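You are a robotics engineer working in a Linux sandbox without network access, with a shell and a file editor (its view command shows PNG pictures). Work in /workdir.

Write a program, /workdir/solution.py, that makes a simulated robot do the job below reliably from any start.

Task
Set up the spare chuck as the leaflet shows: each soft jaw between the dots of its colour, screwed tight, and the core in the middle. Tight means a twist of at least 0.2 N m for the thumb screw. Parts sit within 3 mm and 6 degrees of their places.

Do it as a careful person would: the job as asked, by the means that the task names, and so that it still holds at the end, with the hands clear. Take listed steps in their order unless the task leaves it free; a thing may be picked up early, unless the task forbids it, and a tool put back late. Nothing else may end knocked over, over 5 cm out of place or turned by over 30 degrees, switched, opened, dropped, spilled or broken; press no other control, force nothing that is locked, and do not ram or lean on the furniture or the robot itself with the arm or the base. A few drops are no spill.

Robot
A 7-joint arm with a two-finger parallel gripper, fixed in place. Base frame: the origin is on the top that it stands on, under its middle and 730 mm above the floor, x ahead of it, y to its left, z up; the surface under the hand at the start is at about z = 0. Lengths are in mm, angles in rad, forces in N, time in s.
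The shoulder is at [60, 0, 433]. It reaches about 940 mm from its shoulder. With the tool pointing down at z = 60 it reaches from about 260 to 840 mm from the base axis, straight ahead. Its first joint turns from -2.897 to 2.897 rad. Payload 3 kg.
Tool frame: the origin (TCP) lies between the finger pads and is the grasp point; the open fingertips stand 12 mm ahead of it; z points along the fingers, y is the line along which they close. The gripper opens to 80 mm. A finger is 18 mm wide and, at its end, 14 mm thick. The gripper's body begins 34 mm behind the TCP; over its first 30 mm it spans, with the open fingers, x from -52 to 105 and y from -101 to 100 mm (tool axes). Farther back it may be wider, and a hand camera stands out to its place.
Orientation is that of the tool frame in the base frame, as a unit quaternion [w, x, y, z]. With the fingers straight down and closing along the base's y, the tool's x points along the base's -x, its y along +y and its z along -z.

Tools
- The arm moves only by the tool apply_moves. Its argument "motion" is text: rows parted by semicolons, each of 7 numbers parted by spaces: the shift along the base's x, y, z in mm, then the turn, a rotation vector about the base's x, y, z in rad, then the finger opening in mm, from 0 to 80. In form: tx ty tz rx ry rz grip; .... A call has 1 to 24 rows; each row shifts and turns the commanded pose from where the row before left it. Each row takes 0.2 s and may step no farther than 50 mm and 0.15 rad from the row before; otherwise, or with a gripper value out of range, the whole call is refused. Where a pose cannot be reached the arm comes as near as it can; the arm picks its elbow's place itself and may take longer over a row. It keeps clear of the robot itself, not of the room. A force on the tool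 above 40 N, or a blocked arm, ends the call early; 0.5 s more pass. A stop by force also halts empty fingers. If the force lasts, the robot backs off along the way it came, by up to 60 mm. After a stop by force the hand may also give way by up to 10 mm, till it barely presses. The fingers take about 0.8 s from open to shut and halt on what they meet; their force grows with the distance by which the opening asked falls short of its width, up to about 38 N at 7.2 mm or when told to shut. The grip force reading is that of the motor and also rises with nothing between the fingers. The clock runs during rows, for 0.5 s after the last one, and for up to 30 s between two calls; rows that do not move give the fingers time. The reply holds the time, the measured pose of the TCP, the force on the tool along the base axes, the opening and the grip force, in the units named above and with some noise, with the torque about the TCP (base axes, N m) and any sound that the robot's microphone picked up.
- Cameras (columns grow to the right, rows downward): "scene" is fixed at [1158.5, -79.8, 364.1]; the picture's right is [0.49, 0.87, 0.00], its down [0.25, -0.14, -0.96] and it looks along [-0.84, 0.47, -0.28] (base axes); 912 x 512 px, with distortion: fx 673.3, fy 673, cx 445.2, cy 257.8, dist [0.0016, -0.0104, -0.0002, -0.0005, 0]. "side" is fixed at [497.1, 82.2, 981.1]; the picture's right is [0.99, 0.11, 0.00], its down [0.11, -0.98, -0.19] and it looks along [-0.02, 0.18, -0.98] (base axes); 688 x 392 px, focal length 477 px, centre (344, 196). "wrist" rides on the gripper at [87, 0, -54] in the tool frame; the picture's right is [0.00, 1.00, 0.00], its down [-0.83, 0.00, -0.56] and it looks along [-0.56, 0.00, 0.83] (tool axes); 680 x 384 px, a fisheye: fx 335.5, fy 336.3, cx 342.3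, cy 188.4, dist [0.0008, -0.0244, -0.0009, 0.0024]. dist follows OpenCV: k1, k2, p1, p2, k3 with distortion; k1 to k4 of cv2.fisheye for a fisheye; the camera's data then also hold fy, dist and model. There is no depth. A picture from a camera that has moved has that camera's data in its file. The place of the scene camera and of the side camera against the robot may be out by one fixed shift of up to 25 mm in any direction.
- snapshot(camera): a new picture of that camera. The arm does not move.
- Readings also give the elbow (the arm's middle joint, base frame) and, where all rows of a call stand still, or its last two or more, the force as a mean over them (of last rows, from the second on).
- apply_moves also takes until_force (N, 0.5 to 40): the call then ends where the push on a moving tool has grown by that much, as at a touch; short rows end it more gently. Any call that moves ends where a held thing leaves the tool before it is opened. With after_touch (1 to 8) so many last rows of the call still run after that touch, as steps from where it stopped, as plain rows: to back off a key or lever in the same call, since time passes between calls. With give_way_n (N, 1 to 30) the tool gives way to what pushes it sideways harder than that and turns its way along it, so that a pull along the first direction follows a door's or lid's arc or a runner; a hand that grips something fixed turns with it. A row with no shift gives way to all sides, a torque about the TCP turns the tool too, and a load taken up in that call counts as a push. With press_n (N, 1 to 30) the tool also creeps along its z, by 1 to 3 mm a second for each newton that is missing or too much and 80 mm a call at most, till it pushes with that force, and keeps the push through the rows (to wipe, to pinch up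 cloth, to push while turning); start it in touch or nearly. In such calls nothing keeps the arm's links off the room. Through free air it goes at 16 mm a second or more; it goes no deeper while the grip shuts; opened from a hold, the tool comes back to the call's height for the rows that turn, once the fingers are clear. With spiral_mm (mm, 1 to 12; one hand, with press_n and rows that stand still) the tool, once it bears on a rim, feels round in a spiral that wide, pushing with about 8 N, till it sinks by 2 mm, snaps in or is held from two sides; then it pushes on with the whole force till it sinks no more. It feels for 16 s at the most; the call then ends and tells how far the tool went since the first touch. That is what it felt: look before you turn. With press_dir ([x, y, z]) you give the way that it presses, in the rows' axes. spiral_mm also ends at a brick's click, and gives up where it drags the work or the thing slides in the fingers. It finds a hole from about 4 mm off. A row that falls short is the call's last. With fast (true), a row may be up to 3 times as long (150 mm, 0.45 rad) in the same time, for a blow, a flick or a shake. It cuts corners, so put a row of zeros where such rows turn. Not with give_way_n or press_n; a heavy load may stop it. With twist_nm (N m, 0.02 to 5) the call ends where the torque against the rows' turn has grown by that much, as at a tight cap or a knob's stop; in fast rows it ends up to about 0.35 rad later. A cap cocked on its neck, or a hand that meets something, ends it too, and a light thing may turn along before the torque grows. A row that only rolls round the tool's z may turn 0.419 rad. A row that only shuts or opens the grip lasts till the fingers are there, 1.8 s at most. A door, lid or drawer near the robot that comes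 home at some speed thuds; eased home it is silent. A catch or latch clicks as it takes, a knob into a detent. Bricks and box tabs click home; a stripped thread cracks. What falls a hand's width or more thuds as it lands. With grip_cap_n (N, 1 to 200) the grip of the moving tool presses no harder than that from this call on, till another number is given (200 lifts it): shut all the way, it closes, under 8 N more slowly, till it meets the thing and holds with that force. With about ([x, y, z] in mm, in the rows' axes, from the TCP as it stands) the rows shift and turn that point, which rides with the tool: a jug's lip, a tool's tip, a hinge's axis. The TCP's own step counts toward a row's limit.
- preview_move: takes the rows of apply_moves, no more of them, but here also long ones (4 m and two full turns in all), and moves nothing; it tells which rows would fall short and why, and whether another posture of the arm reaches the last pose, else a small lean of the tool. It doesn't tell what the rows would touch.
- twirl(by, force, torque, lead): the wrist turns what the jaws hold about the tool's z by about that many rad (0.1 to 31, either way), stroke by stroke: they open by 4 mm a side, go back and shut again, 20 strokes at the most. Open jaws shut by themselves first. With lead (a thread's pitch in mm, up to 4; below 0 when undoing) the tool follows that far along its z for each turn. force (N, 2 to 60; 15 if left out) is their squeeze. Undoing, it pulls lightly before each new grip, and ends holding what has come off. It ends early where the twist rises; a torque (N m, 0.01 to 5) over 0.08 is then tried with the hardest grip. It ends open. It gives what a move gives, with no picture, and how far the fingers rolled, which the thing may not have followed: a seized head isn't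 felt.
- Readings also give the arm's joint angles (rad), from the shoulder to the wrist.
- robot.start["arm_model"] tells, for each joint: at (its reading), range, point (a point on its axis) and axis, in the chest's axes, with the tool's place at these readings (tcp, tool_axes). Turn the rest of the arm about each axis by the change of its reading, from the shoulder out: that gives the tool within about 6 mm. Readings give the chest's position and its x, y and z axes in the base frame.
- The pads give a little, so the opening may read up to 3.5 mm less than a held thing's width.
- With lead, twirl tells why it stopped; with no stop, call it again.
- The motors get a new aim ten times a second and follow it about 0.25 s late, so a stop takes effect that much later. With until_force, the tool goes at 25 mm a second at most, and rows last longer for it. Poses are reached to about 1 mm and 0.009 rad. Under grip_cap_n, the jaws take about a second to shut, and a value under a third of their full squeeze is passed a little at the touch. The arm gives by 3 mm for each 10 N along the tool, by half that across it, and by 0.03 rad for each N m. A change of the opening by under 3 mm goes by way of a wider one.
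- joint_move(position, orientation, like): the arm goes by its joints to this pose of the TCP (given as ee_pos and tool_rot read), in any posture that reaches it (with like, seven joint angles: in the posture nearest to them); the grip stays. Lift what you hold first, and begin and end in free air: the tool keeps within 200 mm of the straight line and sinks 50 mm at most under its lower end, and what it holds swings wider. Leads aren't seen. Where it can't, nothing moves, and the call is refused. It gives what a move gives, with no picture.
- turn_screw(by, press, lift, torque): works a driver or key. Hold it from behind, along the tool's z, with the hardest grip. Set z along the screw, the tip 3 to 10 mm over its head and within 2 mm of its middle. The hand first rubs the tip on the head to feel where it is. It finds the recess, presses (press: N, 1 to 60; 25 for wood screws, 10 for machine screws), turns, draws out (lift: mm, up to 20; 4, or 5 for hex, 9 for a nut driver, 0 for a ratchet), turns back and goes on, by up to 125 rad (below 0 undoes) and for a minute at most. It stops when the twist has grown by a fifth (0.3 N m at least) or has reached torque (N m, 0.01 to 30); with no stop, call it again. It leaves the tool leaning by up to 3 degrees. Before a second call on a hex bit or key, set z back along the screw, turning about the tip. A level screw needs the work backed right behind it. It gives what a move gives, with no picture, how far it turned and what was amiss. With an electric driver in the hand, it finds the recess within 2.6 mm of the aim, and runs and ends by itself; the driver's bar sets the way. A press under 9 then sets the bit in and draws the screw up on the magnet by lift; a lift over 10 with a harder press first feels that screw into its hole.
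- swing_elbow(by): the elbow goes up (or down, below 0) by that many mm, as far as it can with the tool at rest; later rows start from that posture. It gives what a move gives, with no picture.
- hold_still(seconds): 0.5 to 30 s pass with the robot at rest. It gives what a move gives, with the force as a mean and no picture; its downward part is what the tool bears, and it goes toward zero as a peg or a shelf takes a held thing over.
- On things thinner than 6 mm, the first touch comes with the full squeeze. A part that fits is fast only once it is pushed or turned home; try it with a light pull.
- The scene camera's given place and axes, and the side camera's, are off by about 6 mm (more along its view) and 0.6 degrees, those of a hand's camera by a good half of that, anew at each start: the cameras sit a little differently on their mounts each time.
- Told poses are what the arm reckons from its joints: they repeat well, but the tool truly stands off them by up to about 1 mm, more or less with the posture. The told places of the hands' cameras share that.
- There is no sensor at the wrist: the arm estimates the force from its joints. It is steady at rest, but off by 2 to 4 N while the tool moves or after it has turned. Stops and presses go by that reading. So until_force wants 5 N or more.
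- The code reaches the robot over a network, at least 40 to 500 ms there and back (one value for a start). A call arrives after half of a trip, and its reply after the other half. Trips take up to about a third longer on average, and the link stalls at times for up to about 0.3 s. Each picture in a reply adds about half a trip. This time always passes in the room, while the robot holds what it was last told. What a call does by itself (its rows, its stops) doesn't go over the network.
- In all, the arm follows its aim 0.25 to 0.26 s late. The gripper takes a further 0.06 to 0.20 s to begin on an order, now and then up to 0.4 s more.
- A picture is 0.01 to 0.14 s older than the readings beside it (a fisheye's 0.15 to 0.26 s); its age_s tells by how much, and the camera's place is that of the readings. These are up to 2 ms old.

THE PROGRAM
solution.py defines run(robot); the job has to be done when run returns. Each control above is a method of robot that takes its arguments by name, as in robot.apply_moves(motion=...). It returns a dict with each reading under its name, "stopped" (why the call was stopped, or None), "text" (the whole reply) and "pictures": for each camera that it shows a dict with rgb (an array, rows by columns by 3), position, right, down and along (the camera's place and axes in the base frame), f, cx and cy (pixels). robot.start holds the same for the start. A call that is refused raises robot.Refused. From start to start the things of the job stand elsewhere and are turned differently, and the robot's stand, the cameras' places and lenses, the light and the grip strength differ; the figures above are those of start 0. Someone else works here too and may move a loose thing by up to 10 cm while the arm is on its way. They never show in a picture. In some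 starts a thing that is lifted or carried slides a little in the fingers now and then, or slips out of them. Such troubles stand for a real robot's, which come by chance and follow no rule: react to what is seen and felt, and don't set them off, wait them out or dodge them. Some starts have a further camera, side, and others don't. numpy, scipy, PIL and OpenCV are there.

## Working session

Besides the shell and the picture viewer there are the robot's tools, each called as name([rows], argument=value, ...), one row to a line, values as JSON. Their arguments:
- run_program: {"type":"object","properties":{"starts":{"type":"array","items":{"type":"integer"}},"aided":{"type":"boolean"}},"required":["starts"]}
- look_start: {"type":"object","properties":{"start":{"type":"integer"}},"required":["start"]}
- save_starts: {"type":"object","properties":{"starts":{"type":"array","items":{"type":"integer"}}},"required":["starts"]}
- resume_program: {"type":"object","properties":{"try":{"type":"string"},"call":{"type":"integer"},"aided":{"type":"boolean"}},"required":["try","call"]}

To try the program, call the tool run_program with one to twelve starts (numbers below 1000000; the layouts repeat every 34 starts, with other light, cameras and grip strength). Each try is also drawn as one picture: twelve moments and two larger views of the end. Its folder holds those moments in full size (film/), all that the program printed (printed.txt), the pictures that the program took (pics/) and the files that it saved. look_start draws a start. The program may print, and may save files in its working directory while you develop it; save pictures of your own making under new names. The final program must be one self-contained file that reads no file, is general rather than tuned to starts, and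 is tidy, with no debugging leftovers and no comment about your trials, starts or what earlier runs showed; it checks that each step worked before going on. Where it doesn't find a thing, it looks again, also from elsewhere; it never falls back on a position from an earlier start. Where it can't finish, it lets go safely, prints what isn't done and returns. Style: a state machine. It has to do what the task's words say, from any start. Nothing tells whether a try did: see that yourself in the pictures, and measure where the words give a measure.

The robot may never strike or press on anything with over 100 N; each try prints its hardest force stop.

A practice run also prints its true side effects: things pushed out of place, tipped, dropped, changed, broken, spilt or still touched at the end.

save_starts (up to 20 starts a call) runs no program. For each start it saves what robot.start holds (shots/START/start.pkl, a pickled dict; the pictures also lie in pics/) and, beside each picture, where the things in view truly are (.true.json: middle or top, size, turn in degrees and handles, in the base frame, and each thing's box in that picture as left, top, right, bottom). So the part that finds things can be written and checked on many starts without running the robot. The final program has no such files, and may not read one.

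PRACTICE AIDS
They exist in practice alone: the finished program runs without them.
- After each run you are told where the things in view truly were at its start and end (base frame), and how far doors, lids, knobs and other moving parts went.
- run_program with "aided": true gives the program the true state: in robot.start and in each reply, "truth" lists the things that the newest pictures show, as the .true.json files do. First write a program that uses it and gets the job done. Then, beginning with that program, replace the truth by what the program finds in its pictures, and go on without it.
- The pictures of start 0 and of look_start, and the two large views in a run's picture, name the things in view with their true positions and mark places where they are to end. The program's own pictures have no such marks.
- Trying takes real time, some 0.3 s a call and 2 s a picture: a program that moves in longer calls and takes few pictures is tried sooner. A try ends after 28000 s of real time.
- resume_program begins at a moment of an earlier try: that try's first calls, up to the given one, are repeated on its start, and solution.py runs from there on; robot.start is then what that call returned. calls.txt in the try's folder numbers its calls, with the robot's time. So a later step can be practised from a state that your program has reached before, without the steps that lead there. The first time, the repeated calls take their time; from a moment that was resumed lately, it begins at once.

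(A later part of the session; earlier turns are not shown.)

```bash
cd /workdir && wc -l src/*.py && cat build.sh && cat src/a_geometry.py src/b_kit.py src/c_arm.py
```

```text
  217 src/a_geometry.py
  113 src/b_kit.py
  100 src/c_arm.py
   75 src/d_scene.py
  266 src/e_pictures.py
  186 src/f_parts.py
  148 src/g_motion.py
  291 src/h_transfers.py
  537 src/j_job.py
 1933 total
#!/bin/sh
# build.sh [extra files...] : concatenates the modules (and extras) into solution.py
cat src/[a-z]_*.py > lib.py && cat lib.py "$@" > solution.py
"""Set up the spare chuck as its leaflet shows.

The parts go in in the leaflet's order: depth stop, tenon blocks, soft jaws, thumb screws, core.
Everything is found with the wrist camera. Lengths are in mm, angles in rad, forces in N, and a
pose is a 4 x 4 matrix in the base frame unless its name says otherwise.
"""
from dataclasses import dataclass, field, replace
from enum import Enum, auto
from functools import cached_property, lru_cache
from itertools import islice, product

import cv2
import numpy as np
from scipy.spatial.transform import Rotation

X, Y, Z = np.eye(3)


# ---------------------------------------------------------------------------------------------
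# Poses and shapes
# ---------------------------------------------------------------------------------------------

def unit(vector):
    return vector / np.maximum(np.linalg.norm(vector, axis=-1, keepdims=True), 1e-9)


def turn(axis, angle):
    """Rotation matrices about unit axes; both arguments may be arrays."""
    axis, angle = np.asarray(axis, float), np.asarray(angle, float)[..., None, None]
    cross = np.cross(np.eye(3), axis[..., None, :])
    return np.eye(3) + np.sin(angle) * cross + (1 - np.cos(angle)) * (cross @ cross)


def pose(position=(0, 0, 0), rotation=np.eye(3)):
    position = np.asarray(position, float)
    result = np.zeros(np.broadcast_shapes(position.shape[:-1], rotation.shape[:-2]) + (4, 4))
    result[..., :3, :3], result[..., :3, 3], result[..., 3, 3] = rotation, position, 1
    return result


def shifted(frame, step):
    return pose(frame[..., :3, 3] + step, frame[..., :3, :3])


def nudged(frame, change):
    """The frame after a shift (change[:3]) and a turn about its own origin (change[3:])."""
    return pose(frame[:3, 3] + change[:3], Rotation.from_rotvec(change[3:]).as_matrix() @ frame[:3, :3])


def outward(frame, points):
    """Points given in a frame (or in many frames), expressed in its parent frame."""
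    return points @ np.swapaxes(frame[..., :3, :3], -1, -2) + frame[..., None, :3, 3]


def inward(frame, points):
    return (points - frame[:3, 3]) @ frame[:3, :3]


def turn_between(start, end):
    return Rotation.from_matrix(end[..., :3, :3] @ np.swapaxes(start[..., :3, :3], -1, -2)).as_rotvec()


def grid(*ranges):
    """All combinations of the given values, one to a row."""
    return np.stack(np.meshgrid(*ranges, indexing="ij"), -1).reshape(-1, len(ranges))


def circle(radius, centre, count):
    """Points and tangents of a level circle."""
    angle = (np.arange(count)[:, None] + 0.5) * 2 * np.pi / count
    cos, sin = np.cos(angle), np.sin(angle)
    return centre + radius * (cos * X + sin * Y), cos * Y - sin * X


def line(start, end, count):
    """Points and tangents of a straight edge, its corners left out."""
    start, end = np.asarray(start, float), np.asarray(end, float)
    share = np.arange(1, count + 1)[:, None] / (count + 1)
    return start + share * (end - start), np.ones_like(share) * unit(end - start)


def joined(edges):
    return tuple(np.concatenate(column) for column in zip(*edges))


def square(side, centre, count):
    corners = np.asarray(centre) + side / 2 * np.array([X + Y, Y - X, -X - Y, X - Y])
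    return joined([line(corners[i - 1], corners[i], count) for i in range(4)])


def overlap_of_slabs(start, step, half):
    """Where, as a share of its step, a ray enters and leaves the region |coordinate| < half."""
    step = np.where(np.abs(step) < 1e-9, 1e-9, step)
    near, far = (-half - start) / step, (half - start) / step
    return np.minimum(near, far), np.maximum(near, far)


class Box:
    def __init__(self, x, y, z, frame=pose()):
        low, high = np.sort([x, y, z]).T
        self.half = (high - low) / 2
        self.frame = frame @ pose((high + low) / 2)

    def distance(self, points):
        excess = np.abs(inward(self.frame, points)) - self.half
        return np.linalg.norm(np.maximum(excess, 0), axis=-1) + np.minimum(excess.max(-1), 0)

    def hides(self, eye, points):
        start = inward(self.frame, eye)
        enter, leave = overlap_of_slabs(start, inward(self.frame, points) - start, self.half - 0.2)
        return np.maximum(enter.max(-1), 0) < np.minimum(leave.min(-1), 1)

    def surface(self, spacing):
        points = grid(*[np.linspace(-1, 1, int(np.ceil(2 * h / spacing)) + 1) for h in self.half])
        return outward(self.frame, points[np.abs(points).max(1) == 1] * self.half)

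    def edges(self, eye, spacing):
        return self.twelve_edges(*np.clip(2 * self.half / spacing, 3, 40).astype(int))

    @lru_cache(maxsize=None)
    def twelve_edges(self, *counts):
        edges = []
        for axis, count in enumerate(counts):
            for corner in grid((-1, 1), (-1, 1)):
                ends = [np.insert(corner, axis, end) * self.half for end in (-1, 1)]
                edges.append(line(*outward(self.frame, np.array(ends)), count))
        return joined(edges)


class Barrel:
    """An upright cylinder, or a cone if the radius at its top differs."""

    def __init__(self, z, radius, top_radius=None, at=(0, 0)):
        self.centre, self.half = np.array([*at, np.mean(z)]), (z[1] - z[0]) / 2
        self.radii = np.array([radius, top_radius or radius])

    def radius_at(self, height):
        return np.interp(height, (-self.half, self.half), self.radii)

    def distance(self, points):
        local = points - self.centre
        radial = np.hypot(local[..., 0], local[..., 1]) - self.radius_at(local[..., 2])
        axial = np.abs(local[..., 2]) - self.half
        return np.hypot(np.maximum(radial, 0), np.maximum(axial, 0)) + np.minimum(np.maximum(radial, axial), 0)

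    def hides(self, eye, points):
        start, step = eye - self.centre, points - eye
        enter, leave = overlap_of_slabs(start[2], step[..., 2], self.half - 0.2)
        nearest = -(step[..., :2] @ start[:2]) / np.maximum((step[..., :2] ** 2).sum(-1), 1e-9)
        enter, leave = np.maximum(enter, 0), np.minimum(leave, 1)
        passing = start + np.clip(nearest, enter, leave)[..., None] * step
        inside = np.hypot(passing[..., 0], passing[..., 1]) < self.radius_at(passing[..., 2]) - 0.2
        return (enter < leave) & inside

    def surface(self, spacing):
        heights = np.linspace(-self.half, self.half, int(np.ceil(2 * self.half / spacing)) + 1)
        rings = [(self.radius_at(height), height) for height in heights]
        rings += [(radius, height) for rim, height in zip(self.radii, (-self.half, self.half))
                  for radius in np.arange(rim - spacing, 0, -spacing)]
        return np.concatenate([circle(radius, self.centre + height * Z, max(int(6.3 * radius / spacing), 4))[0]
                               for radius, height in rings])

    def edges(self, eye, spacing):
        ends = self.centre + np.outer((-self.half, self.half), Z)
        edges = [circle(radius, end, int(np.clip(6.3 * radius / spacing, 8, 90)))
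                 for radius, end in zip(self.radii, ends)]
        away = (eye - self.centre)[:2]
        lean = np.diff(self.radii)[0] / (2 * self.half) * (eye - self.centre)[2]
        spread = (self.radii.mean() + lean) / max(np.linalg.norm(away), 1e-6)
        if abs(spread) < 1:
            for angle in np.arctan2(away[1], away[0]) + np.arccos(spread) * np.array([-1, 1]):
                radial = np.cos(angle) * X + np.sin(angle) * Y
                edges.append(line(*(ends + np.outer(self.radii, radial)), max(int(2 * self.half / spacing), 2)))
        return joined(edges)


class Shape:
    """A union of solids, with the level outlines of its holes and dots as marks."""

    def __init__(self, *solids, marks=()):
        self.solids, self.marks = solids, list(marks)

    def distance(self, points):
        return np.min([solid.distance(points) for solid in self.solids], axis=0)

    def hides(self, eye, points):
        return np.any([solid.hides(eye, points) for solid in self.solids], axis=0)

    @lru_cache(maxsize=None)
    def surface(self, spacing):
        points = np.concatenate([solid.surface(spacing) for solid in self.solids])
        return points[self.distance(points) > -0.1]

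    def edges(self, eye, spacing):
        """Points and tangents of the edges, outlines and marks that show from a place."""
        marks = [mark for mark in self.marks if abs(unit(eye - mark[0][0])[2]) > 0.35]
        points, tangents = joined([solid.edges(eye, spacing) for solid in self.solids] + marks)
        shown = ~self.hides(eye, points)
        return points[shown], tangents[shown]


@dataclass(eq=False)
class Body:
    shape: Shape
    pose: np.ndarray

    @property
    def position(self):
        return self.pose[:3, 3]

    def distance(self, points):
        return self.shape.distance(inward(self.pose, points))

    def hides(self, eye, points):
        return self.shape.hides(inward(self.pose, eye), inward(self.pose, points))


# ---------------------------------------------------------------------------------------------
# The kit. The chuck's and the board's frames lie on the table under the chuck's axis, with y
# towards the leaflet; a part's frame lies in its middle, with z up as it is fitted.
# ---------------------------------------------------------------------------------------------

BOARD_TOP, RACK_TOP, CHUCK_FACE, MASTER_TOP, JAW_TOP = 8.0, 42.0, 48.0, 62.0, 86.0
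STATIONS = {colour: pose(rotation=turn(Z, np.radians(angle)))
            for colour, angle in (("red", 90), ("yellow", 210), ("blue", 330))}
DOT_RADIUS = 6.25
DOTS = {colour: outward(station, np.array([[57.4, -23.3, 48.2], [57.4, 23.3, 48.2]]))
        for colour, station in STATIONS.items()}


def station_marks(colour):
    points, tangents = joined([square(13, (37, 0, MASTER_TOP), 4), circle(4.2, (61, 0, MASTER_TOP), 8)])
    station = STATIONS[colour]
    return joined([(outward(station, points), tangents @ station[:3, :3].T)]
                  + [circle(DOT_RADIUS, dot, 20) for dot in DOTS[colour]])


CHUCK = Shape(Barrel((BOARD_TOP, CHUCK_FACE), 75),
              *[Box((24, 75), (-11, 11), (CHUCK_FACE, MASTER_TOP), station) for station in STATIONS.values()],
              marks=[circle(9, CHUCK_FACE * Z, 16)] + [station_marks(colour) for colour in STATIONS])
SHEET = Box((-420, 420), (-130, 190), (0, BOARD_TOP))
BOARD = Shape(SHEET, Box((156, 314), (-53, -27), (BOARD_TOP, RACK_TOP)), Box((153, 187), (63, 97), (BOARD_TOP, 23)))
LEAFLET_AND_WALL = Shape(Box((-235, 235), (0, 200), (-20, 305), pose((0, 203, 0), turn(X, np.radians(-28)))),
                         Box((-1500, 1500), (400, 600), (0, 1500)))
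TABLE = Shape(Box((-2000, 2000), (-2000, 2000), (-200, 0)))
STAND = Shape(Box((-200, 147.5), (-130, 215), (70, 100)), Barrel((0, 70), 150, at=(-10, 30)),
              Barrel((100, 300), 85, at=(60, 0)), Barrel((100, 1200), 30, at=(-160, 175)))

ROUND = [turn(Z, angle) for angle in np.arange(24) * np.pi / 12]
SQUARE = [turn(Z, angle) @ turn(X, flip) for angle in np.arange(4) * np.pi / 2 for flip in (0, np.pi)]
ON_SIDE, ON_END, INVERTED = turn(X, np.pi / 2), turn(Y, np.pi / 2), turn(X, np.pi)


@dataclass(eq=False)
class Kind:
    name: str
    colour: str
    shape: Shape
    symmetries: list        # turns that leave the part the same
    rests: list             # the ways it can stand or lie
    showy: tuple            # where its colour shows best
    holds: list             # where the pads may take it, the best place first
    tail: tuple             # where they take it when it stands on its head
    entry: float            # how far it sinks from the rim of its seat
    finger_floor: float     # the fingertips stay above this height on the part, so that it can go right in
    closings: tuple = (Y,)  # the lines along which the fingers may close, but for the symmetries
    leans: tuple = (0,)     # from which it comes to stand upright when it is let go
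    thread: float = 0.0     # how far it is screwed down after it has been put in

    @property
    def is_round(self):
        return self.symmetries is ROUND


STOP = Kind("depth stop", "yellow", Shape(Barrel((-20, -18), 6.3, 8), Barrel((-18, -4), 8), Barrel((-4, 20), 12.25)),
            ROUND, [np.eye(3), ON_SIDE, INVERTED],
            showy=(0, 0, 8), holds=[(0, 0, 10)], tail=(0, 0, -16), entry=16, finger_floor=12.5, leans=(0, 0.12))
TENON = Kind("tenon block", "steel", Shape(Box((-5.75, 5.75), (-5.75, 5.75), (-10.7, 10.7))),
             SQUARE, [np.eye(3), ON_SIDE],
             showy=(0, 0, 8), holds=[(0, 0, 4)], tail=(0, 0, -4), entry=10, finger_floor=1.5, leans=(0, 0.15, 0.3))
JAW_HOLE = np.array([[12.0, 0, 12]])
JAW_SHAPE = Shape(Box((-26.7, 26.7), (-12.9, 12.9), (-11.75, 11.75)),
                  marks=[circle(4.5, (12, 0, 12), 16), circle(4.5, (12, 0, -12), 16), square(14, (-12, 0, -12), 5)])
JAWS = {colour: Kind(f"{colour} soft jaw", colour, JAW_SHAPE, [np.eye(3)], [np.eye(3), ON_SIDE, ON_END],
                     showy=(0, 0, 0), holds=[(-2, 0, 3), (-16, 0, 3), (14, 0, 3)], tail=(0, 0, -4), entry=12,
                     finger_floor=-9, closings=(Y, -Y, X, -X), leans=(0, 0.15, 0.3)) for colour in STATIONS}
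SCREW = Kind("thumb screw", "black", Shape(Barrel((-24, -21.5), 2.4, 3.1), Barrel((-21.5, 9), 3.85),
                                           Barrel((9, 12), 7.5), Barrel((12, 24), 12.25)),
             ROUND, [np.eye(3), turn(X, np.radians(76)), INVERTED],
             showy=(0, 0, 18), holds=[(0, 0, 18)], tail=(0, 0, -17), entry=26, finger_floor=13, leans=(), thread=7)
CORE = Kind("core", "copper", Shape(Barrel((-26.5, -23.5), 18.5, 21.25), Barrel((-23.5, 3.3), 21.25),
                                    Barrel((3.3, 23), 14.3, 12.3), Barrel((23, 26.5), 12.3, 9.5)),
            ROUND, [np.eye(3), ON_SIDE, INVERTED],
            showy=(0, 0, 3), holds=[(0, 0, -2)], tail=(0, 0, -16), entry=14, finger_floor=-10, leans=(0, 0.15))
KINDS = [STOP, TENON, *JAWS.values(), SCREW, CORE]


@dataclass(eq=False)
class Part(Body):
    kind: Kind

    @property
    def lies(self):
        return abs(self.pose[2, 2]) < 0.5

    def skin(self, spacing=5):
        return outward(self.pose, self.shape.surface(spacing))


@dataclass(eq=False)
class Seat:
    """One step of the leaflet: a kind of part and its place in the chuck's frame."""
    name: str
    kind: Kind
    place: np.ndarray
    filled: bool = False


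def leaflet_steps():
    """The seats, step by step; within a step their order is free."""
    def at(colour, radius, height):
        return STATIONS[colour] @ pose((radius, 0, height))

    return [[Seat("depth stop", STOP, pose((0, 0, 52)))],
            [Seat(f"tenon block at {colour}", TENON, at(colour, 37, 63)) for colour in STATIONS],
            [Seat(f"{colour} soft jaw", JAWS[colour], at(colour, 49, 74)) for colour in STATIONS],
            [Seat(f"thumb screw at {colour}", SCREW, at(colour, 61, 77)) for colour in STATIONS],
            [Seat("core", CORE, pose((0, 0, 98.5)))]]


# ---------------------------------------------------------------------------------------------
# The arm and its hand
# ---------------------------------------------------------------------------------------------

CAMERA_PLACE = np.array([86.6, 0.0, -53.2])
CAMERA_SLANT = np.radians(34.2)
PAD_CORNERS = np.array([[-9, 0, 12], [9, 0, 12], [9, 0, -8], [-9, 0, -8]], float)
LINK_RADIUS = 62
PALM = Box((-32, 32), (-102, 102), (-105, -34))
HAND_BODY = Shape(PALM, Box((-52, -32), (-17, 17), (-80, -37)), Box((32, 108), (-22, 22), (-82, -39)),
                  Barrel((-250, -105), 48))


@lru_cache(maxsize=None)
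def fingers(opening):
    """The fingers in the tool frame, for an opening in whole mm."""
    sections = ((9, (0, 14.5), (-8, 12)), (10, (5, 23), (-18, -6)), (11, (10, 32), (-34, -16)))
    return Shape(*[Box((-x, x), side * (opening / 2 + np.array(y)), z) for side in (-1, 1) for x, y, z in sections])


def hand_points(opening, fine=False):
    front = HAND_BODY.surface(7)[HAND_BODY.surface(7)[:, 2] > -50] if fine else np.zeros((0, 3))
    return np.concatenate([fingers(round(opening)).surface(4 if fine else 9), HAND_BODY.surface(24), front])


def hand_in_view(tool, opening):
    return [Body(fingers(round(opening)), tool), Body(Shape(PALM), tool)]


def tool_rotation(heading, pitch):
    """Fingers down and the camera facing along the heading; a pitch above 0 raises the camera."""
    return turn(Z, heading) @ np.diag([-1.0, 1.0, -1.0]) @ turn(Y, pitch)


def tilt_of(tool):
    return np.arccos(np.clip(-tool[..., 2, 2], -1, 1))


class Kinematics:
    """Forward and inverse kinematics for many postures at a time."""

    def __init__(self, start):
        model, chest = start["arm_model"], np.array(start["chest position"])
        self.zero = np.array(model["at"])
        self.low, self.high = np.array(model["range"]).T
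        self.points, self.axes = chest + model["point"], unit(np.array(model["axis"]))
        self.tool = pose(chest + model["tcp"], Rotation.from_matrix(np.transpose(model["tool_axes"])).as_matrix())
        self.shoulder = self.points[0]

    def forward(self, angles):
        """The tool's poses, and a point and the direction of each joint's axis."""
        turns = turn(self.axes, angles - self.zero)
        steps = pose(self.points - (turns @ self.points[:, :, None])[..., 0], turns)
        chain = [steps[:, 0]]
        for joint in range(1, 7):
            chain.append(chain[-1] @ steps[:, joint])
        chain = np.stack(chain, 1)
        points = (chain[..., :3, :3] @ self.points[:, :, None])[..., 0] + chain[..., :3, 3]
        return chain[:, -1] @ self.tool, points, (chain[..., :3, :3] @ self.axes[:, :, None])[..., 0]

    def seed(self, tools):
        wrist = tools[:, :3, 3] - 200 * tools[:, :3, 2] - self.shoulder
        azimuth, reach = np.arctan2(wrist[:, 1], wrist[:, 0]), np.hypot(wrist[:, 0], wrist[:, 1])
        roll = azimuth - np.arctan2(-tools[:, 0, 1], tools[:, 1, 1])
        middle = (self.low[6] + self.high[6]) / 2
        zero = np.zeros(len(tools))
        return np.c_[azimuth, np.interp(reach, (250, 750), (-0.1, 1.0)), zero,
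                     np.interp(reach, (250, 750), (2.8, 1.2)), zero, zero + 0.8,
                     (roll - middle + np.pi) % (2 * np.pi) - np.pi + middle]

    def solve(self, tools, seeds=None):
        """Postures with the elbow up and the joints off their stops, and whether each reaches its pose."""
        angles = np.clip(self.seed(tools) if seeds is None else seeds, self.low, self.high)
        for remaining in range(30, -1, -1):
            reached, points, axes = self.forward(angles)
            error = np.c_[(tools[:, :3, 3] - reached[:, :3, 3]) / 300, turn_between(reached, tools)]
            if not remaining:
                return angles, np.linalg.norm(error, axis=1) < 0.004
            columns = np.concatenate([np.cross(axes, reached[:, None, :3, 3] - points) / 300, axes], 2)
            jacobian = np.swapaxes(columns, 1, 2)
            wish = np.maximum(self.low + 0.3 - angles, 0) - np.maximum(angles - self.high + 0.3, 0)
            wish -= angles * (0, 0, 0.4, 0, 0.03, 0, 0)
            wish *= remaining > 4
            rest = error[..., None] - jacobian @ wish[..., None]
            step = wish + (columns @ np.linalg.solve(jacobian @ columns + 0.002 * np.eye(6), rest))[..., 0]
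            step /= np.maximum(np.abs(step).max(1, keepdims=True) / 0.4, 1)
            angles = np.clip(angles + step, self.low, self.high)

    def slack(self, angles):
        """How far postures are from a joint's stop and from the stretched arm; the elbow may fold nearly shut."""
        stops = np.minimum(angles - self.low, self.high + (0, 0, 0, 0.07, 0, 0, 0) - angles).min(-1)
        return np.minimum(stops, angles[..., 3] - 0.55)

    def links(self, angles):
        """Centres of balls of LINK_RADIUS that cover the forearm and the wrist."""
        points = self.forward(angles)[1]
        share = np.linspace(0, 1, 5)[:, None]
        return points[:, None, 3] * (1 - share) + points[:, None, 5] * share
```

```bash
cd /workdir && cat src/j_job.py
```

```text
# ---------------------------------------------------------------------------------------------
# The job
# ---------------------------------------------------------------------------------------------

SEARCH_AZIMUTHS = (0.3, -0.7, 1.2, -1.6, 2.1)
# Views of the chuck that calibrate the camera: turn from the chuck's azimuth, slant, distance, aim to the side.
CALIBRATION_VIEWS = ((0, 0.2, 280, 0), (-1.4, 0.6, 170, 70), (0, 0.6, 150, 0), (1.4, 0, 170, -90), (2.6, 0.4, 200, 90))
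SURVEY_TARGETS = grid((-330, -110, 110, 330), (-90, 110), [20])
SEARCH_CELLS = grid(np.arange(-540, 541, 40), np.arange(-320, 321, 40), [22])
# Where a part is tried in turn, along and across the camera's view from where its seat is seen.
TRIES = ((0, 0), (1.7, 0), (-1.7, 0), (3.4, 0), (-3.4, 0), (5.1, 0), (-5.1, 0), (0, 1.4), (0, -1.4))
THREAD_PITCH, TIGHTENING_TORQUE = 1.25, 0.32
MOST_SETBACKS, MOST_SEARCH_VIEWS, MOST_PICKS = 30, 30, 40


class State(Enum):
    FIND_CHUCK = auto()
    SURVEY = auto()
    CHOOSE = auto()
    SEARCH = auto()
    APPROACH = auto()
    PICK = auto()
    INSERT = auto()
    SET_DOWN = auto()
    CHECK_SEAT = auto()
    TIGHTEN = auto()
    RECOVER = auto()
    TAKE_STOCK = auto()
    FINAL_CHECK = auto()
    PARK = auto()
    DONE = auto()


class Job:
    """The state machine: each state is the method of the same name and returns the next state."""

    def __init__(self, robot):
        self.arm, self.scene, self.calibration = Arm(robot), Scene(), Calibration()
        self.planner = TransferPlanner(self.arm, self.scene)
        self.transfer = None
        self.held = None            # the part in the hand, in the tool's frame
        self.trails = {}            # for each kind, where a part of it that is out of sight was last
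        self.fresh = []             # parts seen from close by since the last pick
        self.tight = []             # seats whose screws are tight
        self.setbacks = self.picks = 0

    def run(self):
        state = State.FIND_CHUCK
        while state is not State.DONE:
            try:
                state = getattr(self, state.name.lower())()
            except Setback as setback:
                print(f"{state.name.lower()}: {setback}")
                self.setbacks += 1
                state = (State.DONE if state is State.PARK
                         else State.RECOVER if self.setbacks < MOST_SETBACKS else State.PARK)
        undone = [seat.name + (" (not tight)" if seat.filled else "") for seat in self.scene.seats if not self.is_done(seat)]
        print("Not done: " + ", ".join(undone) if undone else "The chuck is set up.")

    # ----- What the states share -----

    def is_done(self, seat):
        return seat.filled and (seat.kind is not SCREW or seat in self.tight)

    def current_step(self):
        return next((step for step in self.scene.steps if not all(map(self.is_done, step))), [])

    def riders(self):
        """Points that ride with the tool."""
        points = hand_points(self.arm.width)
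        return points if self.held is None else np.r_[points, self.held.skin(8)]

    def travel(self, goal):
        for posture in self.planner.route(goal, self.riders()):
            self.arm.swing(posture)

    def snap(self):
        self.arm.call("hold_still", seconds=0.5)
        data = self.arm.robot.snapshot(camera="wrist")["pictures"]["wrist"]
        return Picture(data, self.calibration, hand_in_view(self.arm.tool, self.arm.width))

    def look(self, target, distance, **wishes):
        """A list with one picture of a target, or an empty one if the camera can't get to see it."""
        for posture in islice(self.planner.viewpoints(target, distance, self.riders(), **wishes), 4):
            if self.planner.has_route(posture, self.riders()):
                self.travel(posture)
                return [self.snap()]
        return []

    def look_round(self, target, distance, count, avoid=()):
        """Pictures of a target from different sides, away from the places to avoid."""
        pictures = []
        for _ in range(count):
            pictures += self.look(target, distance, slant=0.45, avoid=[*avoid, *(picture.eye for picture in pictures)])
        return pictures

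    def views(self, pictures, body):
        """Pictures as views of a body, with all else that may hide it."""
        others = [other for other in self.scene.obstacles(body) if not isinstance(other, Part)
                  or np.linalg.norm(other.position - body.position) > 9]
        if self.held is not None:
            others.append(replace(self.held, pose=self.arm.tool @ self.held.pose))
        return [View(picture, others, None if body is self.scene.chuck else body.position) for picture in pictures]

    def see_chuck(self, pictures):
        """Correct the chuck's pose from pictures of it, if they show enough of it."""
        views = self.views(pictures, self.scene.chuck)
        if sum(len(view.outline(self.scene.chuck).points) for view in views) < 100:
            return
        chuck = fit_edges(self.scene.chuck, views, on_the_level(2, 0.02), (6, 3, 2))
        share = share_met(chuck, views)
        if share < 0.3:
            raise Setback("the chuck is not seen where it was")
        if share > 0.5:
            self.scene.chuck = chuck

    def see_seated(self, seat, pictures, raised=0.0):
        """The part in a seat as the pictures show it, or None if they don't show it there."""
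        expected = self.scene.fitted(seat)
        expected.pose = shifted(expected.pose, raised * Z)
        views = self.views(pictures, expected)
        part = fit_edges(expected, views, np.diag([1, 1, 0.7, 0.01, 0.01, 0.03]))
        sighting = appraise(part, views)
        in_place = (np.linalg.norm(part.position - expected.position) < 2.7
                    and np.linalg.norm(turn_between(expected.pose, part.pose)) < 0.1)
        return sighting if in_place and sighting.quality > (0.55 if seat.kind is TENON else 0.45) else None

    def screw_height(self, seat, pictures):
        """How far a screw stands above its tight position, or None if it is not in its hole."""
        sightings = [self.see_seated(seat, pictures, raised) for raised in np.linspace(0, SCREW.thread + 2, 5)]
        best = max(filter(None, sightings), key=lambda sighting: sighting.support, default=None)
        return best and best.part.position[2] - self.scene.fitted(seat).position[2]

    def is_filled(self, seat, pictures):
        return (self.screw_height if seat.kind is SCREW else self.see_seated)(seat, pictures) is not None

    def examine(self, seat):
        """Look at a seat from outside the chuck, then from the sides, till its part is seen in it; whether it is."""
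        place = self.scene.fitted(seat)
        heading = np.arctan2(place.pose[1, 0], place.pose[0, 0]) + np.pi
        top = place.position * (1, 1, 0) + Z * (place.skin()[:, 2].max() + 8)
        seat.filled = True      # the hand keeps clear of what may be there
        for side in (0, 1.6, -1.6):
            pictures = self.look(top, 150, slant=0.6, heading=heading + side)
            self.see_chuck(pictures)
            if pictures and self.is_filled(seat, pictures):
                return True
        seat.filled = False
        self.trails[seat.kind] = [place.position] + self.trails.get(seat.kind, [])
        return False

    def review(self, count):
        """Look round the chuck, and closer at each seat of the steps so far that is not as it is thought to be."""
        scene = self.scene
        pictures = self.look_round(scene.chuck.position + 130 * Z, 145, count)
        if not pictures:
            raise Setback("the camera cannot be brought to the chuck")
        self.see_chuck(pictures)
        for seat in scene.seats:
            due = seat.filled or seat in self.current_step()
            if due and not scene.covers(seat) and self.is_filled(seat, pictures) != seat.filled:
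                self.examine(seat)
        self.tight = [seat for seat in self.tight if seat.filled]

    def note(self, sightings):
        """Enter sightings among the loose parts, in place of what they overlap."""
        for sighting in sightings:
            part = sighting.part
            self.scene.loose = [other for other in self.scene.loose if other.distance(part.position) > 5] + [part]

    def forget(self, part):
        self.scene.loose.remove(part)
        self.trails[part.kind] = [part.position]

    def wanted_kinds(self):
        return [kind for kind in KINDS if self.scene.open_seats(kind)]

    def missing_kinds(self):
        """The kinds of the step in hand of which too few loose parts are known."""
        return [kind for kind in KINDS if any(seat.kind is kind for seat in self.current_step())
                and sum(part.kind is kind for part in self.scene.loose) < len(self.scene.open_seats(kind))]

    def next_parts(self):
        """The known parts for the step in hand; those that lie go first, as few seats suit them."""
        kinds = [seat.kind for seat in self.current_step() if not seat.filled]
        return sorted((part for part in self.scene.loose if part.kind in kinds),
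                      key=lambda part: (part not in self.fresh, not part.lies))

    def inspect(self, point, avoid):
        """Look closely round a point and enter the parts there; they are returned."""
        pictures = self.look_round(point, 190, 2, avoid)
        known = [part for part in self.scene.loose if np.linalg.norm(part.position - point) > 40]
        sightings = find_parts(pictures, self.wanted_kinds(), self.scene, ALL_FLOORS, (point, 130), 0.54, known)
        self.note(sightings)
        self.fresh += [sighting.part for sighting in sightings]
        avoid += [picture.eye for picture in pictures]
        return [sighting.part for sighting in sightings]

    def lies_otherwise(self, jaw, picture):
        """Whether a close picture shows a jaw another way round or up than was thought; it is then entered anew."""
        others = [other for other in self.scene.loose if other is not jaw]
        support = appraise(jaw, self.views([picture], jaw)).support
        better = [sighting for sighting in find_parts([picture], [jaw.kind], self.scene, ALL_FLOORS, (jaw.position, 15), 0.7, others)
                  if sighting.support > support + 0.5 and np.linalg.norm(turn_between(sighting.part.pose, jaw.pose)) > 0.5]
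        self.note(better)
        return bool(better)

    def check_grip(self):
        if not self.transfer.grasp.fits(self.arm.width):
            raise Setback(f"the fingers are {self.arm.width:.0f} mm apart, not on the {self.transfer.part.kind.name}")

    def see_in_hand(self, picture):
        """Correct the pose of the part in the hand. If it has slid, its way to the goal is planned anew."""
        self.check_grip()
        tool, grasp = self.arm.tool, self.transfer.grasp
        part = find_in_hand(replace(self.held, pose=tool @ self.held.pose), picture, tool)
        held = np.linalg.inv(tool) @ part.pose
        self.held = replace(part, pose=held)
        if np.linalg.norm(np.r_[held[:3, 3] - grasp.held[:3, 3], 45 * turn_between(grasp.held, held)]) > 4:
            print(f"the {part.kind.name} has slid in the fingers")
            grasp.tool, grasp.held, grasp.slid = grasp.tool @ grasp.held @ np.linalg.inv(held), held, True
            transfer = self.planner.aimed(self.transfer, self.planner.goals_like(self.transfer.goal, part.kind))
            if transfer is None:
                raise Setback(f"the {part.kind.name} cannot be put in its place as it is held")
            self.transfer = transfer
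            self.travel(transfer.hover)

    def sinks_in(self, home):
        """Lower the part in the hand till it bears, feeling for its seat if need be; whether it is in.

        A part that has slid may hang higher or lower than it looks. A screw is not rubbed round the rim,
        as it would tilt in the fingers.
        """
        arm, kind, rise, slid = self.arm, self.held.kind, self.transfer.goal.rise, self.transfer.grasp.slid
        arm.slide(shifted(home, ((rise or -2) - 5 * slid) * Z), pace=2.5, until_force=6)
        if kind is not SCREW and (slid or arm.position[2] - home[2, 3] > rise + 2):
            arm.rows(np.zeros(6), 5, press_n=8, press_dir=[0, 0, -1], spiral_mm=3.5)
            if "sank" not in (arm.stopped or ""):
                return False
        return -4 - 4 * slid < arm.position[2] - home[2, 3] < min(rise + 3.5 + 2 * slid, kind.entry - 3)

    def offset_of_mouth(self, seat, picture):
        """How far the hole that a screw must enter lies beside its thread; the jaw has some play."""
        if seat.kind is SCREW:
            jaw = self.scene.steps[2][self.scene.steps[3].index(seat)]
            sighting = self.see_seated(jaw, [picture])
            if sighting:
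                return (outward(sighting.part.pose, JAW_HOLE) - outward(self.scene.fitted(jaw).pose, JAW_HOLE))[0] * (1, 1, 0)
        return np.zeros(3)

    def resists_turning(self):
        """Grip the screw between the fingers and turn it a little; whether it took the tightening torque."""
        self.arm.set_opening(0)
        self.arm.rows(np.r_[0, 0, 0, -0.04 * Z], 14, twist_nm=TIGHTENING_TORQUE + 0.03)
        return "torque grew" in (self.arm.stopped or "")

    def twirls_home(self):
        """Give the screw between the fingers some turns; whether it took the tightening torque."""
        self.arm.call("twirl", by=18, force=15, torque=TIGHTENING_TORQUE, lead=THREAD_PITCH)
        return "torque asked" in (self.arm.stopped or "")

    def let_go(self):
        """Open the fingers a little and draw them back."""
        self.arm.set_opening(self.transfer.grasp.release)
        self.held = None
        self.arm.slide(drawn_back(self.arm.tool, 20), pace=8)
        self.arm.slide(drawn_back(self.arm.tool, 45))

    def withdraw(self):
        """Open the fingers, draw them back from what is near, and raise the hand."""
        arm = self.arm
        arm.set_opening(max(arm.width + RELEASE, 30))
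        if self.scene.clearance(outward(arm.tool, self.riders())) < 25:
            arm.slide(drawn_back(arm.tool, 60), pace=10, until_force=15)
        arm.slide(shifted(arm.tool, max(230 - arm.position[2], 0) * Z))

    # ----- The states -----

    def find_chuck(self):
        for azimuth in SEARCH_AZIMUTHS:
            heading = turn(Z, azimuth)
            tool = pose(heading @ (370, 0, 450) + (60, 0, 0), tool_rotation(azimuth, 0.3))
            self.travel(self.arm.kinematics.solve(tool[None])[0][0])
            frame, score = find_dots(self.snap(), heading @ (450, 0, 0), 600)
            if score > 4:
                break
        else:
            raise Setback("the chuck is not in sight")
        self.scene.chuck, self.scene.board = Body(CHUCK, frame), Body(BOARD, frame)
        azimuth, pictures, chucks = np.arctan2(frame[1, 3], frame[0, 3]), [], []
        for swing, slant, distance, side in CALIBRATION_VIEWS:
            target = self.scene.chuck.position + turn(Z, azimuth + swing) @ (0, side, 63)
            for picture in self.look(target, distance, slant=slant, heading=azimuth + swing):
                frame, score = find_dots(picture, self.scene.chuck.position, 130)
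                if score > 3.5:
                    self.scene.chuck, self.scene.board = Body(CHUCK, frame), Body(BOARD, frame)
                    pictures.append(picture)
                    chucks.append(self.scene.chuck)
        if len(pictures) < 3:
            raise Setback("too few pictures show the chuck")
        chuck = calibrate(pictures, chucks, self.calibration)
        if share_met(chuck, [View(picture) for picture in pictures]) < 0.55:
            raise Setback("the pictures of the chuck disagree")
        self.scene.chuck, self.scene.board = chuck, Body(BOARD, chuck.pose)
        self.calibration.done = True
        return State.SURVEY

    def survey(self):
        targets, pictures = list(outward(self.scene.board.pose, SURVEY_TARGETS)), []
        while targets:
            nearest = np.argmin(np.linalg.norm(np.array(targets) - self.arm.position, axis=1))
            pictures += self.look(targets.pop(nearest), 290)
        self.scene.loose = []
        sightings = find_parts(pictures, self.wanted_kinds(), self.scene, least=0.52)
        for kind in KINDS:
            alike = sorted((sighting for sighting in sightings if sighting.part.kind is kind),
                           key=lambda sighting: -sighting.quality)
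            self.note(alike[:len(self.scene.open_seats(kind))])
        return State.CHOOSE

    def choose(self):
        """Plan the next transfer for the step in hand."""
        step, parts = self.current_step(), self.next_parts()
        self.scene.loose = [part for part in self.scene.loose if self.scene.open_seats(part.kind)]
        if not step:
            return State.FINAL_CHECK
        if any(seat.filled and not self.is_done(seat) for seat in step):
            return State.TIGHTEN
        if self.picks >= MOST_PICKS:
            return State.PARK
        for transfer in filter(None, self.planner.transfers(parts)):
            if self.planner.has_route(transfer.approach, self.riders()):
                self.transfer = transfer
                return State.APPROACH
        for part in parts:
            print(f"choose: no way to take the {part.kind.name} as it was seen")
            self.forget(part)
        self.setbacks += 3 * bool(parts)
        return State.SEARCH if self.setbacks < MOST_SETBACKS else State.PARK

    def search(self):
        """Look for a missing part of the step in hand: where one was last, then wherever has been seen least."""
        scene, kinds = self.scene, self.missing_kinds()
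        if not kinds:
            return State.CHOOSE
        cells = outward(scene.board.pose, SEARCH_CELLS)
        cells[:, 2] += 70 * (scene.chuck.distance(cells) < 5)
        cells = cells[(scene.clearance(cells[:, None]) > 4) & (cells[:, 0] > -60)]
        seen = 0.006 * np.maximum(SHEET.distance(inward(scene.board.pose, cells * (1, 1, 0))), 0)
        trail = [point for kind in kinds for point in self.trails.get(kind, [])]
        if trail:
            seen += np.min([np.linalg.norm((cells - point)[:, :2], axis=1) for point in trail], 0) / 400
        eyes, close_eyes, inspected = [], [], []
        for _ in range(MOST_SEARCH_VIEWS):
            cell = seen.argmin()
            seen += 0.5 * (np.linalg.norm(cells - cells[cell], axis=1) < 50)
            for picture in self.look(cells[cell], 240, avoid=eyes):
                eyes.append(picture.eye)
                shown = View(picture, scene.obstacles()).shows(cells)
                seen += shown * ramp(np.linalg.norm(cells - picture.eye, axis=1), 340, 240)
                clues = find_parts([picture], self.wanted_kinds(), scene, ALL_FLOORS, least=0.45, known=scene.loose)
                for clue in sorted(clues, key=lambda clue: -clue.quality):
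                    point = clue.part.position
                    if clue.part.kind in kinds and sum(np.linalg.norm(point - other) < 25 for other in inspected) < 2:
                        inspected.append(point)
                        if any(part.kind in kinds for part in self.inspect(point, close_eyes)):
                            return State.CHOOSE
        if not eyes:
            raise Setback("the camera cannot be brought over the bench")
        print(f"search: no {kinds[0].name} is to be found")
        return State.CHOOSE if self.next_parts() else State.PARK

    def approach(self):
        """Go in front of the part and take a last look at it and at what is round it."""
        transfer, arm = self.transfer, self.arm
        arm.set_opening(transfer.grasp.opening)
        self.travel(transfer.approach)
        picture, part = self.snap(), transfer.part
        views = self.views([picture], part)
        hidden = len(views[0].outline(part).points) < 0.6 * len(View(picture).outline(part).points)
        if not (hidden and part in self.fresh):
            seen = fit_edges(part, views, on_the_level(3, 0.1), (8, 4, 2.5, 2))
            if hidden or appraise(seen, views).quality < (0.4 if part.kind is TENON else 0.55):
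                print(f"approach: the {part.kind.name} is not seen where it was")
                self.forget(part)
                self.setbacks += 1
                return State.SEARCH if self.setbacks < MOST_SETBACKS else State.PARK
            transfer.grasp.tool = seen.pose @ np.linalg.inv(part.pose) @ transfer.grasp.tool
            part.pose = seen.pose
        kinds = [kind for kind in self.wanted_kinds() if kind is not TENON]     # one picture is too little for those
        self.note(find_parts([picture], kinds, self.scene, near=(part.position, 130), least=0.62, known=self.scene.loose))
        path = np.array(self.planner.pick_path(transfer.grasp.tool, transfer.lift))
        postures = arm.kinematics.solve(path, np.tile(arm.angles, (len(path), 1)))[0]
        if (self.planner.room_along(path, postures, transfer.grasp.opening, part) < 0.5
                or part.shape is JAW_SHAPE and self.lies_otherwise(part, picture)):
            self.fresh.append(part)
            self.setbacks += 1
            return State.CHOOSE if self.setbacks < MOST_SETBACKS else State.PARK
        return State.PICK

    def pick(self):
        transfer, arm = self.transfer, self.arm
        tool = transfer.grasp.tool
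        self.picks, self.fresh = self.picks + 1, []
        self.forget(transfer.part)
        arm.settle(drawn_back(tool, 32))
        arm.slide(tool, pace=5, until_force=8)
        if arm.stopped and np.linalg.norm(arm.position - tool[:3, 3]) > 2.5:
            raise Setback(f"the hand met something on its way to the {transfer.part.kind.name}")
        held = transfer.grasp.held.copy()
        held[[0, 2], 3] = inward(arm.tool, transfer.part.position)[[0, 2]]
        arm.set_opening(0)
        self.check_grip()
        self.held = replace(transfer.part, pose=held)
        for goal in (shifted(tool, transfer.lift * Z), drawn_back(shifted(tool, transfer.lift * Z), 50)):
            arm.slide(goal, pace=12)
            if arm.stopped:
                raise Setback(f"lifting was stopped: {arm.stopped}")
        self.check_grip()
        return State.INSERT if transfer.goal.seat else State.SET_DOWN

    def insert(self):
        """Bring the part over its seat, look at both, and lower it in."""
        arm, kind, seat = self.arm, self.held.kind, self.transfer.goal.seat
        self.travel(self.transfer.hover)
        for along, across in TRIES if kind is SCREW else TRIES[:3]:
            picture, hover = self.snap(), arm.tool
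            self.see_chuck([picture])
            offset = self.offset_of_mouth(seat, picture) + along * np.cross(Z, hover[:3, 1]) + across * hover[:3, 1]
            self.see_in_hand(picture)
            home = self.scene.chuck.pose @ self.transfer.goal.place @ np.linalg.inv(self.held.pose)
            arm.slide(shifted(home, offset + (kind.entry + 10) * Z), pace=5, until_force=10)
            arm.settle(shifted(home, offset + (kind.entry + 5) * Z))
            inside = self.sinks_in(home)
            self.check_grip()
            if inside:
                self.let_go()
                return State.CHECK_SEAT
            print(f"insert: the {seat.name} does not go in")
            arm.slide(shifted(arm.tool, (home[2, 3] + kind.entry + 6 - arm.position[2]) * Z), pace=8)
            arm.slide(shifted(home, (kind.entry + HOVER) * Z), pace=12)
        raise Setback(f"the {seat.name} did not go in")

    def set_down(self):
        self.travel(self.transfer.hover)
        self.check_grip()
        if not self.transfer.grasp.play:
            self.see_in_hand(self.snap())
        goal = self.transfer.goal.pose
        tool = goal @ np.linalg.inv(self.held.pose)
        self.arm.slide(shifted(tool, 15 * Z), pace=12)
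        self.arm.slide(shifted(tool, -2 * Z), pace=3, until_force=5)
        self.let_go()
        self.planner.shun(self.transfer)
        self.trails[self.transfer.part.kind] = [goal[:3, 3]]
        self.inspect(goal[:3, 3], [])
        return State.SEARCH

    def check_seat(self):
        seat = self.transfer.goal.seat
        self.trails[seat.kind] = []
        if not self.examine(seat):
            raise Setback(f"the {seat.name} is not seen in its place")
        print(f"{seat.name}: in place")
        self.planner.mishaps = []
        return State.CHOOSE

    def tighten(self):
        arm = self.arm
        seat = next(seat for seat in self.current_step() if seat.filled and not self.is_done(seat))
        arm.set_opening(38)
        head = self.scene.fitted(seat).position + (24 + SCREW.thread) * Z
        tools = pose(head, tool_rotation(np.arange(24) * np.pi / 12, 0))
        choice = self.planner.cheapest([[tool, drawn_back(tool, 60)] for tool in tools], np.zeros(24), 38, None)
        if choice is None:
            raise Setback(f"the {seat.name} is out of reach")
        self.travel(choice[2])
        above, felt = drawn_back(tools[choice[1]], 60), False
        for _ in range(7):
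            pictures = [self.snap()]
            self.see_chuck(pictures)
            height = self.screw_height(seat, pictures)
            if height is None:
                raise Setback(f"the {seat.name} is not seen in its hole")
            if felt and height < 2:
                print(f"{seat.name}: tight")
                self.tight.append(seat)
                return State.CHOOSE
            tool = pose(self.scene.fitted(seat).position + (24 + max(height, 2.5)) * Z, above[:3, :3])
            arm.settle(shifted(tool, 20 * Z))
            arm.slide(tool, pace=5, until_force=8)
            if arm.stopped:
                raise Setback(f"the hand met something on its way to the {seat.name}")
            felt = height < 1.5 and self.resists_turning() or self.twirls_home()
            arm.set_opening(38)
            arm.slide(shifted(arm.tool, 20 * Z), pace=10)
            arm.slide(shifted(arm.tool, (above[2, 3] - arm.position[2]) * Z))
            arm.swing(choice[2])
        raise Setback(f"the {seat.name} does not get tight")

    def recover(self):
        """Get the hand free, and put down what it still holds."""
        arm = self.arm
        if self.transfer:
            self.planner.shun(self.transfer)
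        if self.held is not None and self.transfer.grasp.fits(arm.width):
            arm.slide(shifted(arm.tool, 30 * Z), pace=8, until_force=15)
            transfer = self.planner.put_back(self.transfer)
            if transfer:
                self.transfer = transfer
                return State.SET_DOWN
        if self.held is not None:
            self.trails[self.held.kind] = list(np.linspace(self.transfer.part.position, arm.position, 5))
            self.held = None
        self.withdraw()
        return State.TAKE_STOCK if self.calibration.done else State.FIND_CHUCK

    def take_stock(self):
        """Find the chuck anew and see which seats are filled."""
        for picture in self.look(self.scene.chuck.position + 80 * Z, 280):
            frame, score = find_dots(picture, self.scene.chuck.position, 150)
            if score > 3.5:
                self.scene.chuck = Body(CHUCK, frame)
        self.review(2)
        return State.SEARCH

    def final_check(self):
        self.review(3)
        return State.CHOOSE if self.current_step() else State.PARK

    def park(self):
        self.withdraw()
        return State.DONE


def run(robot):
    Job(robot).run()
```

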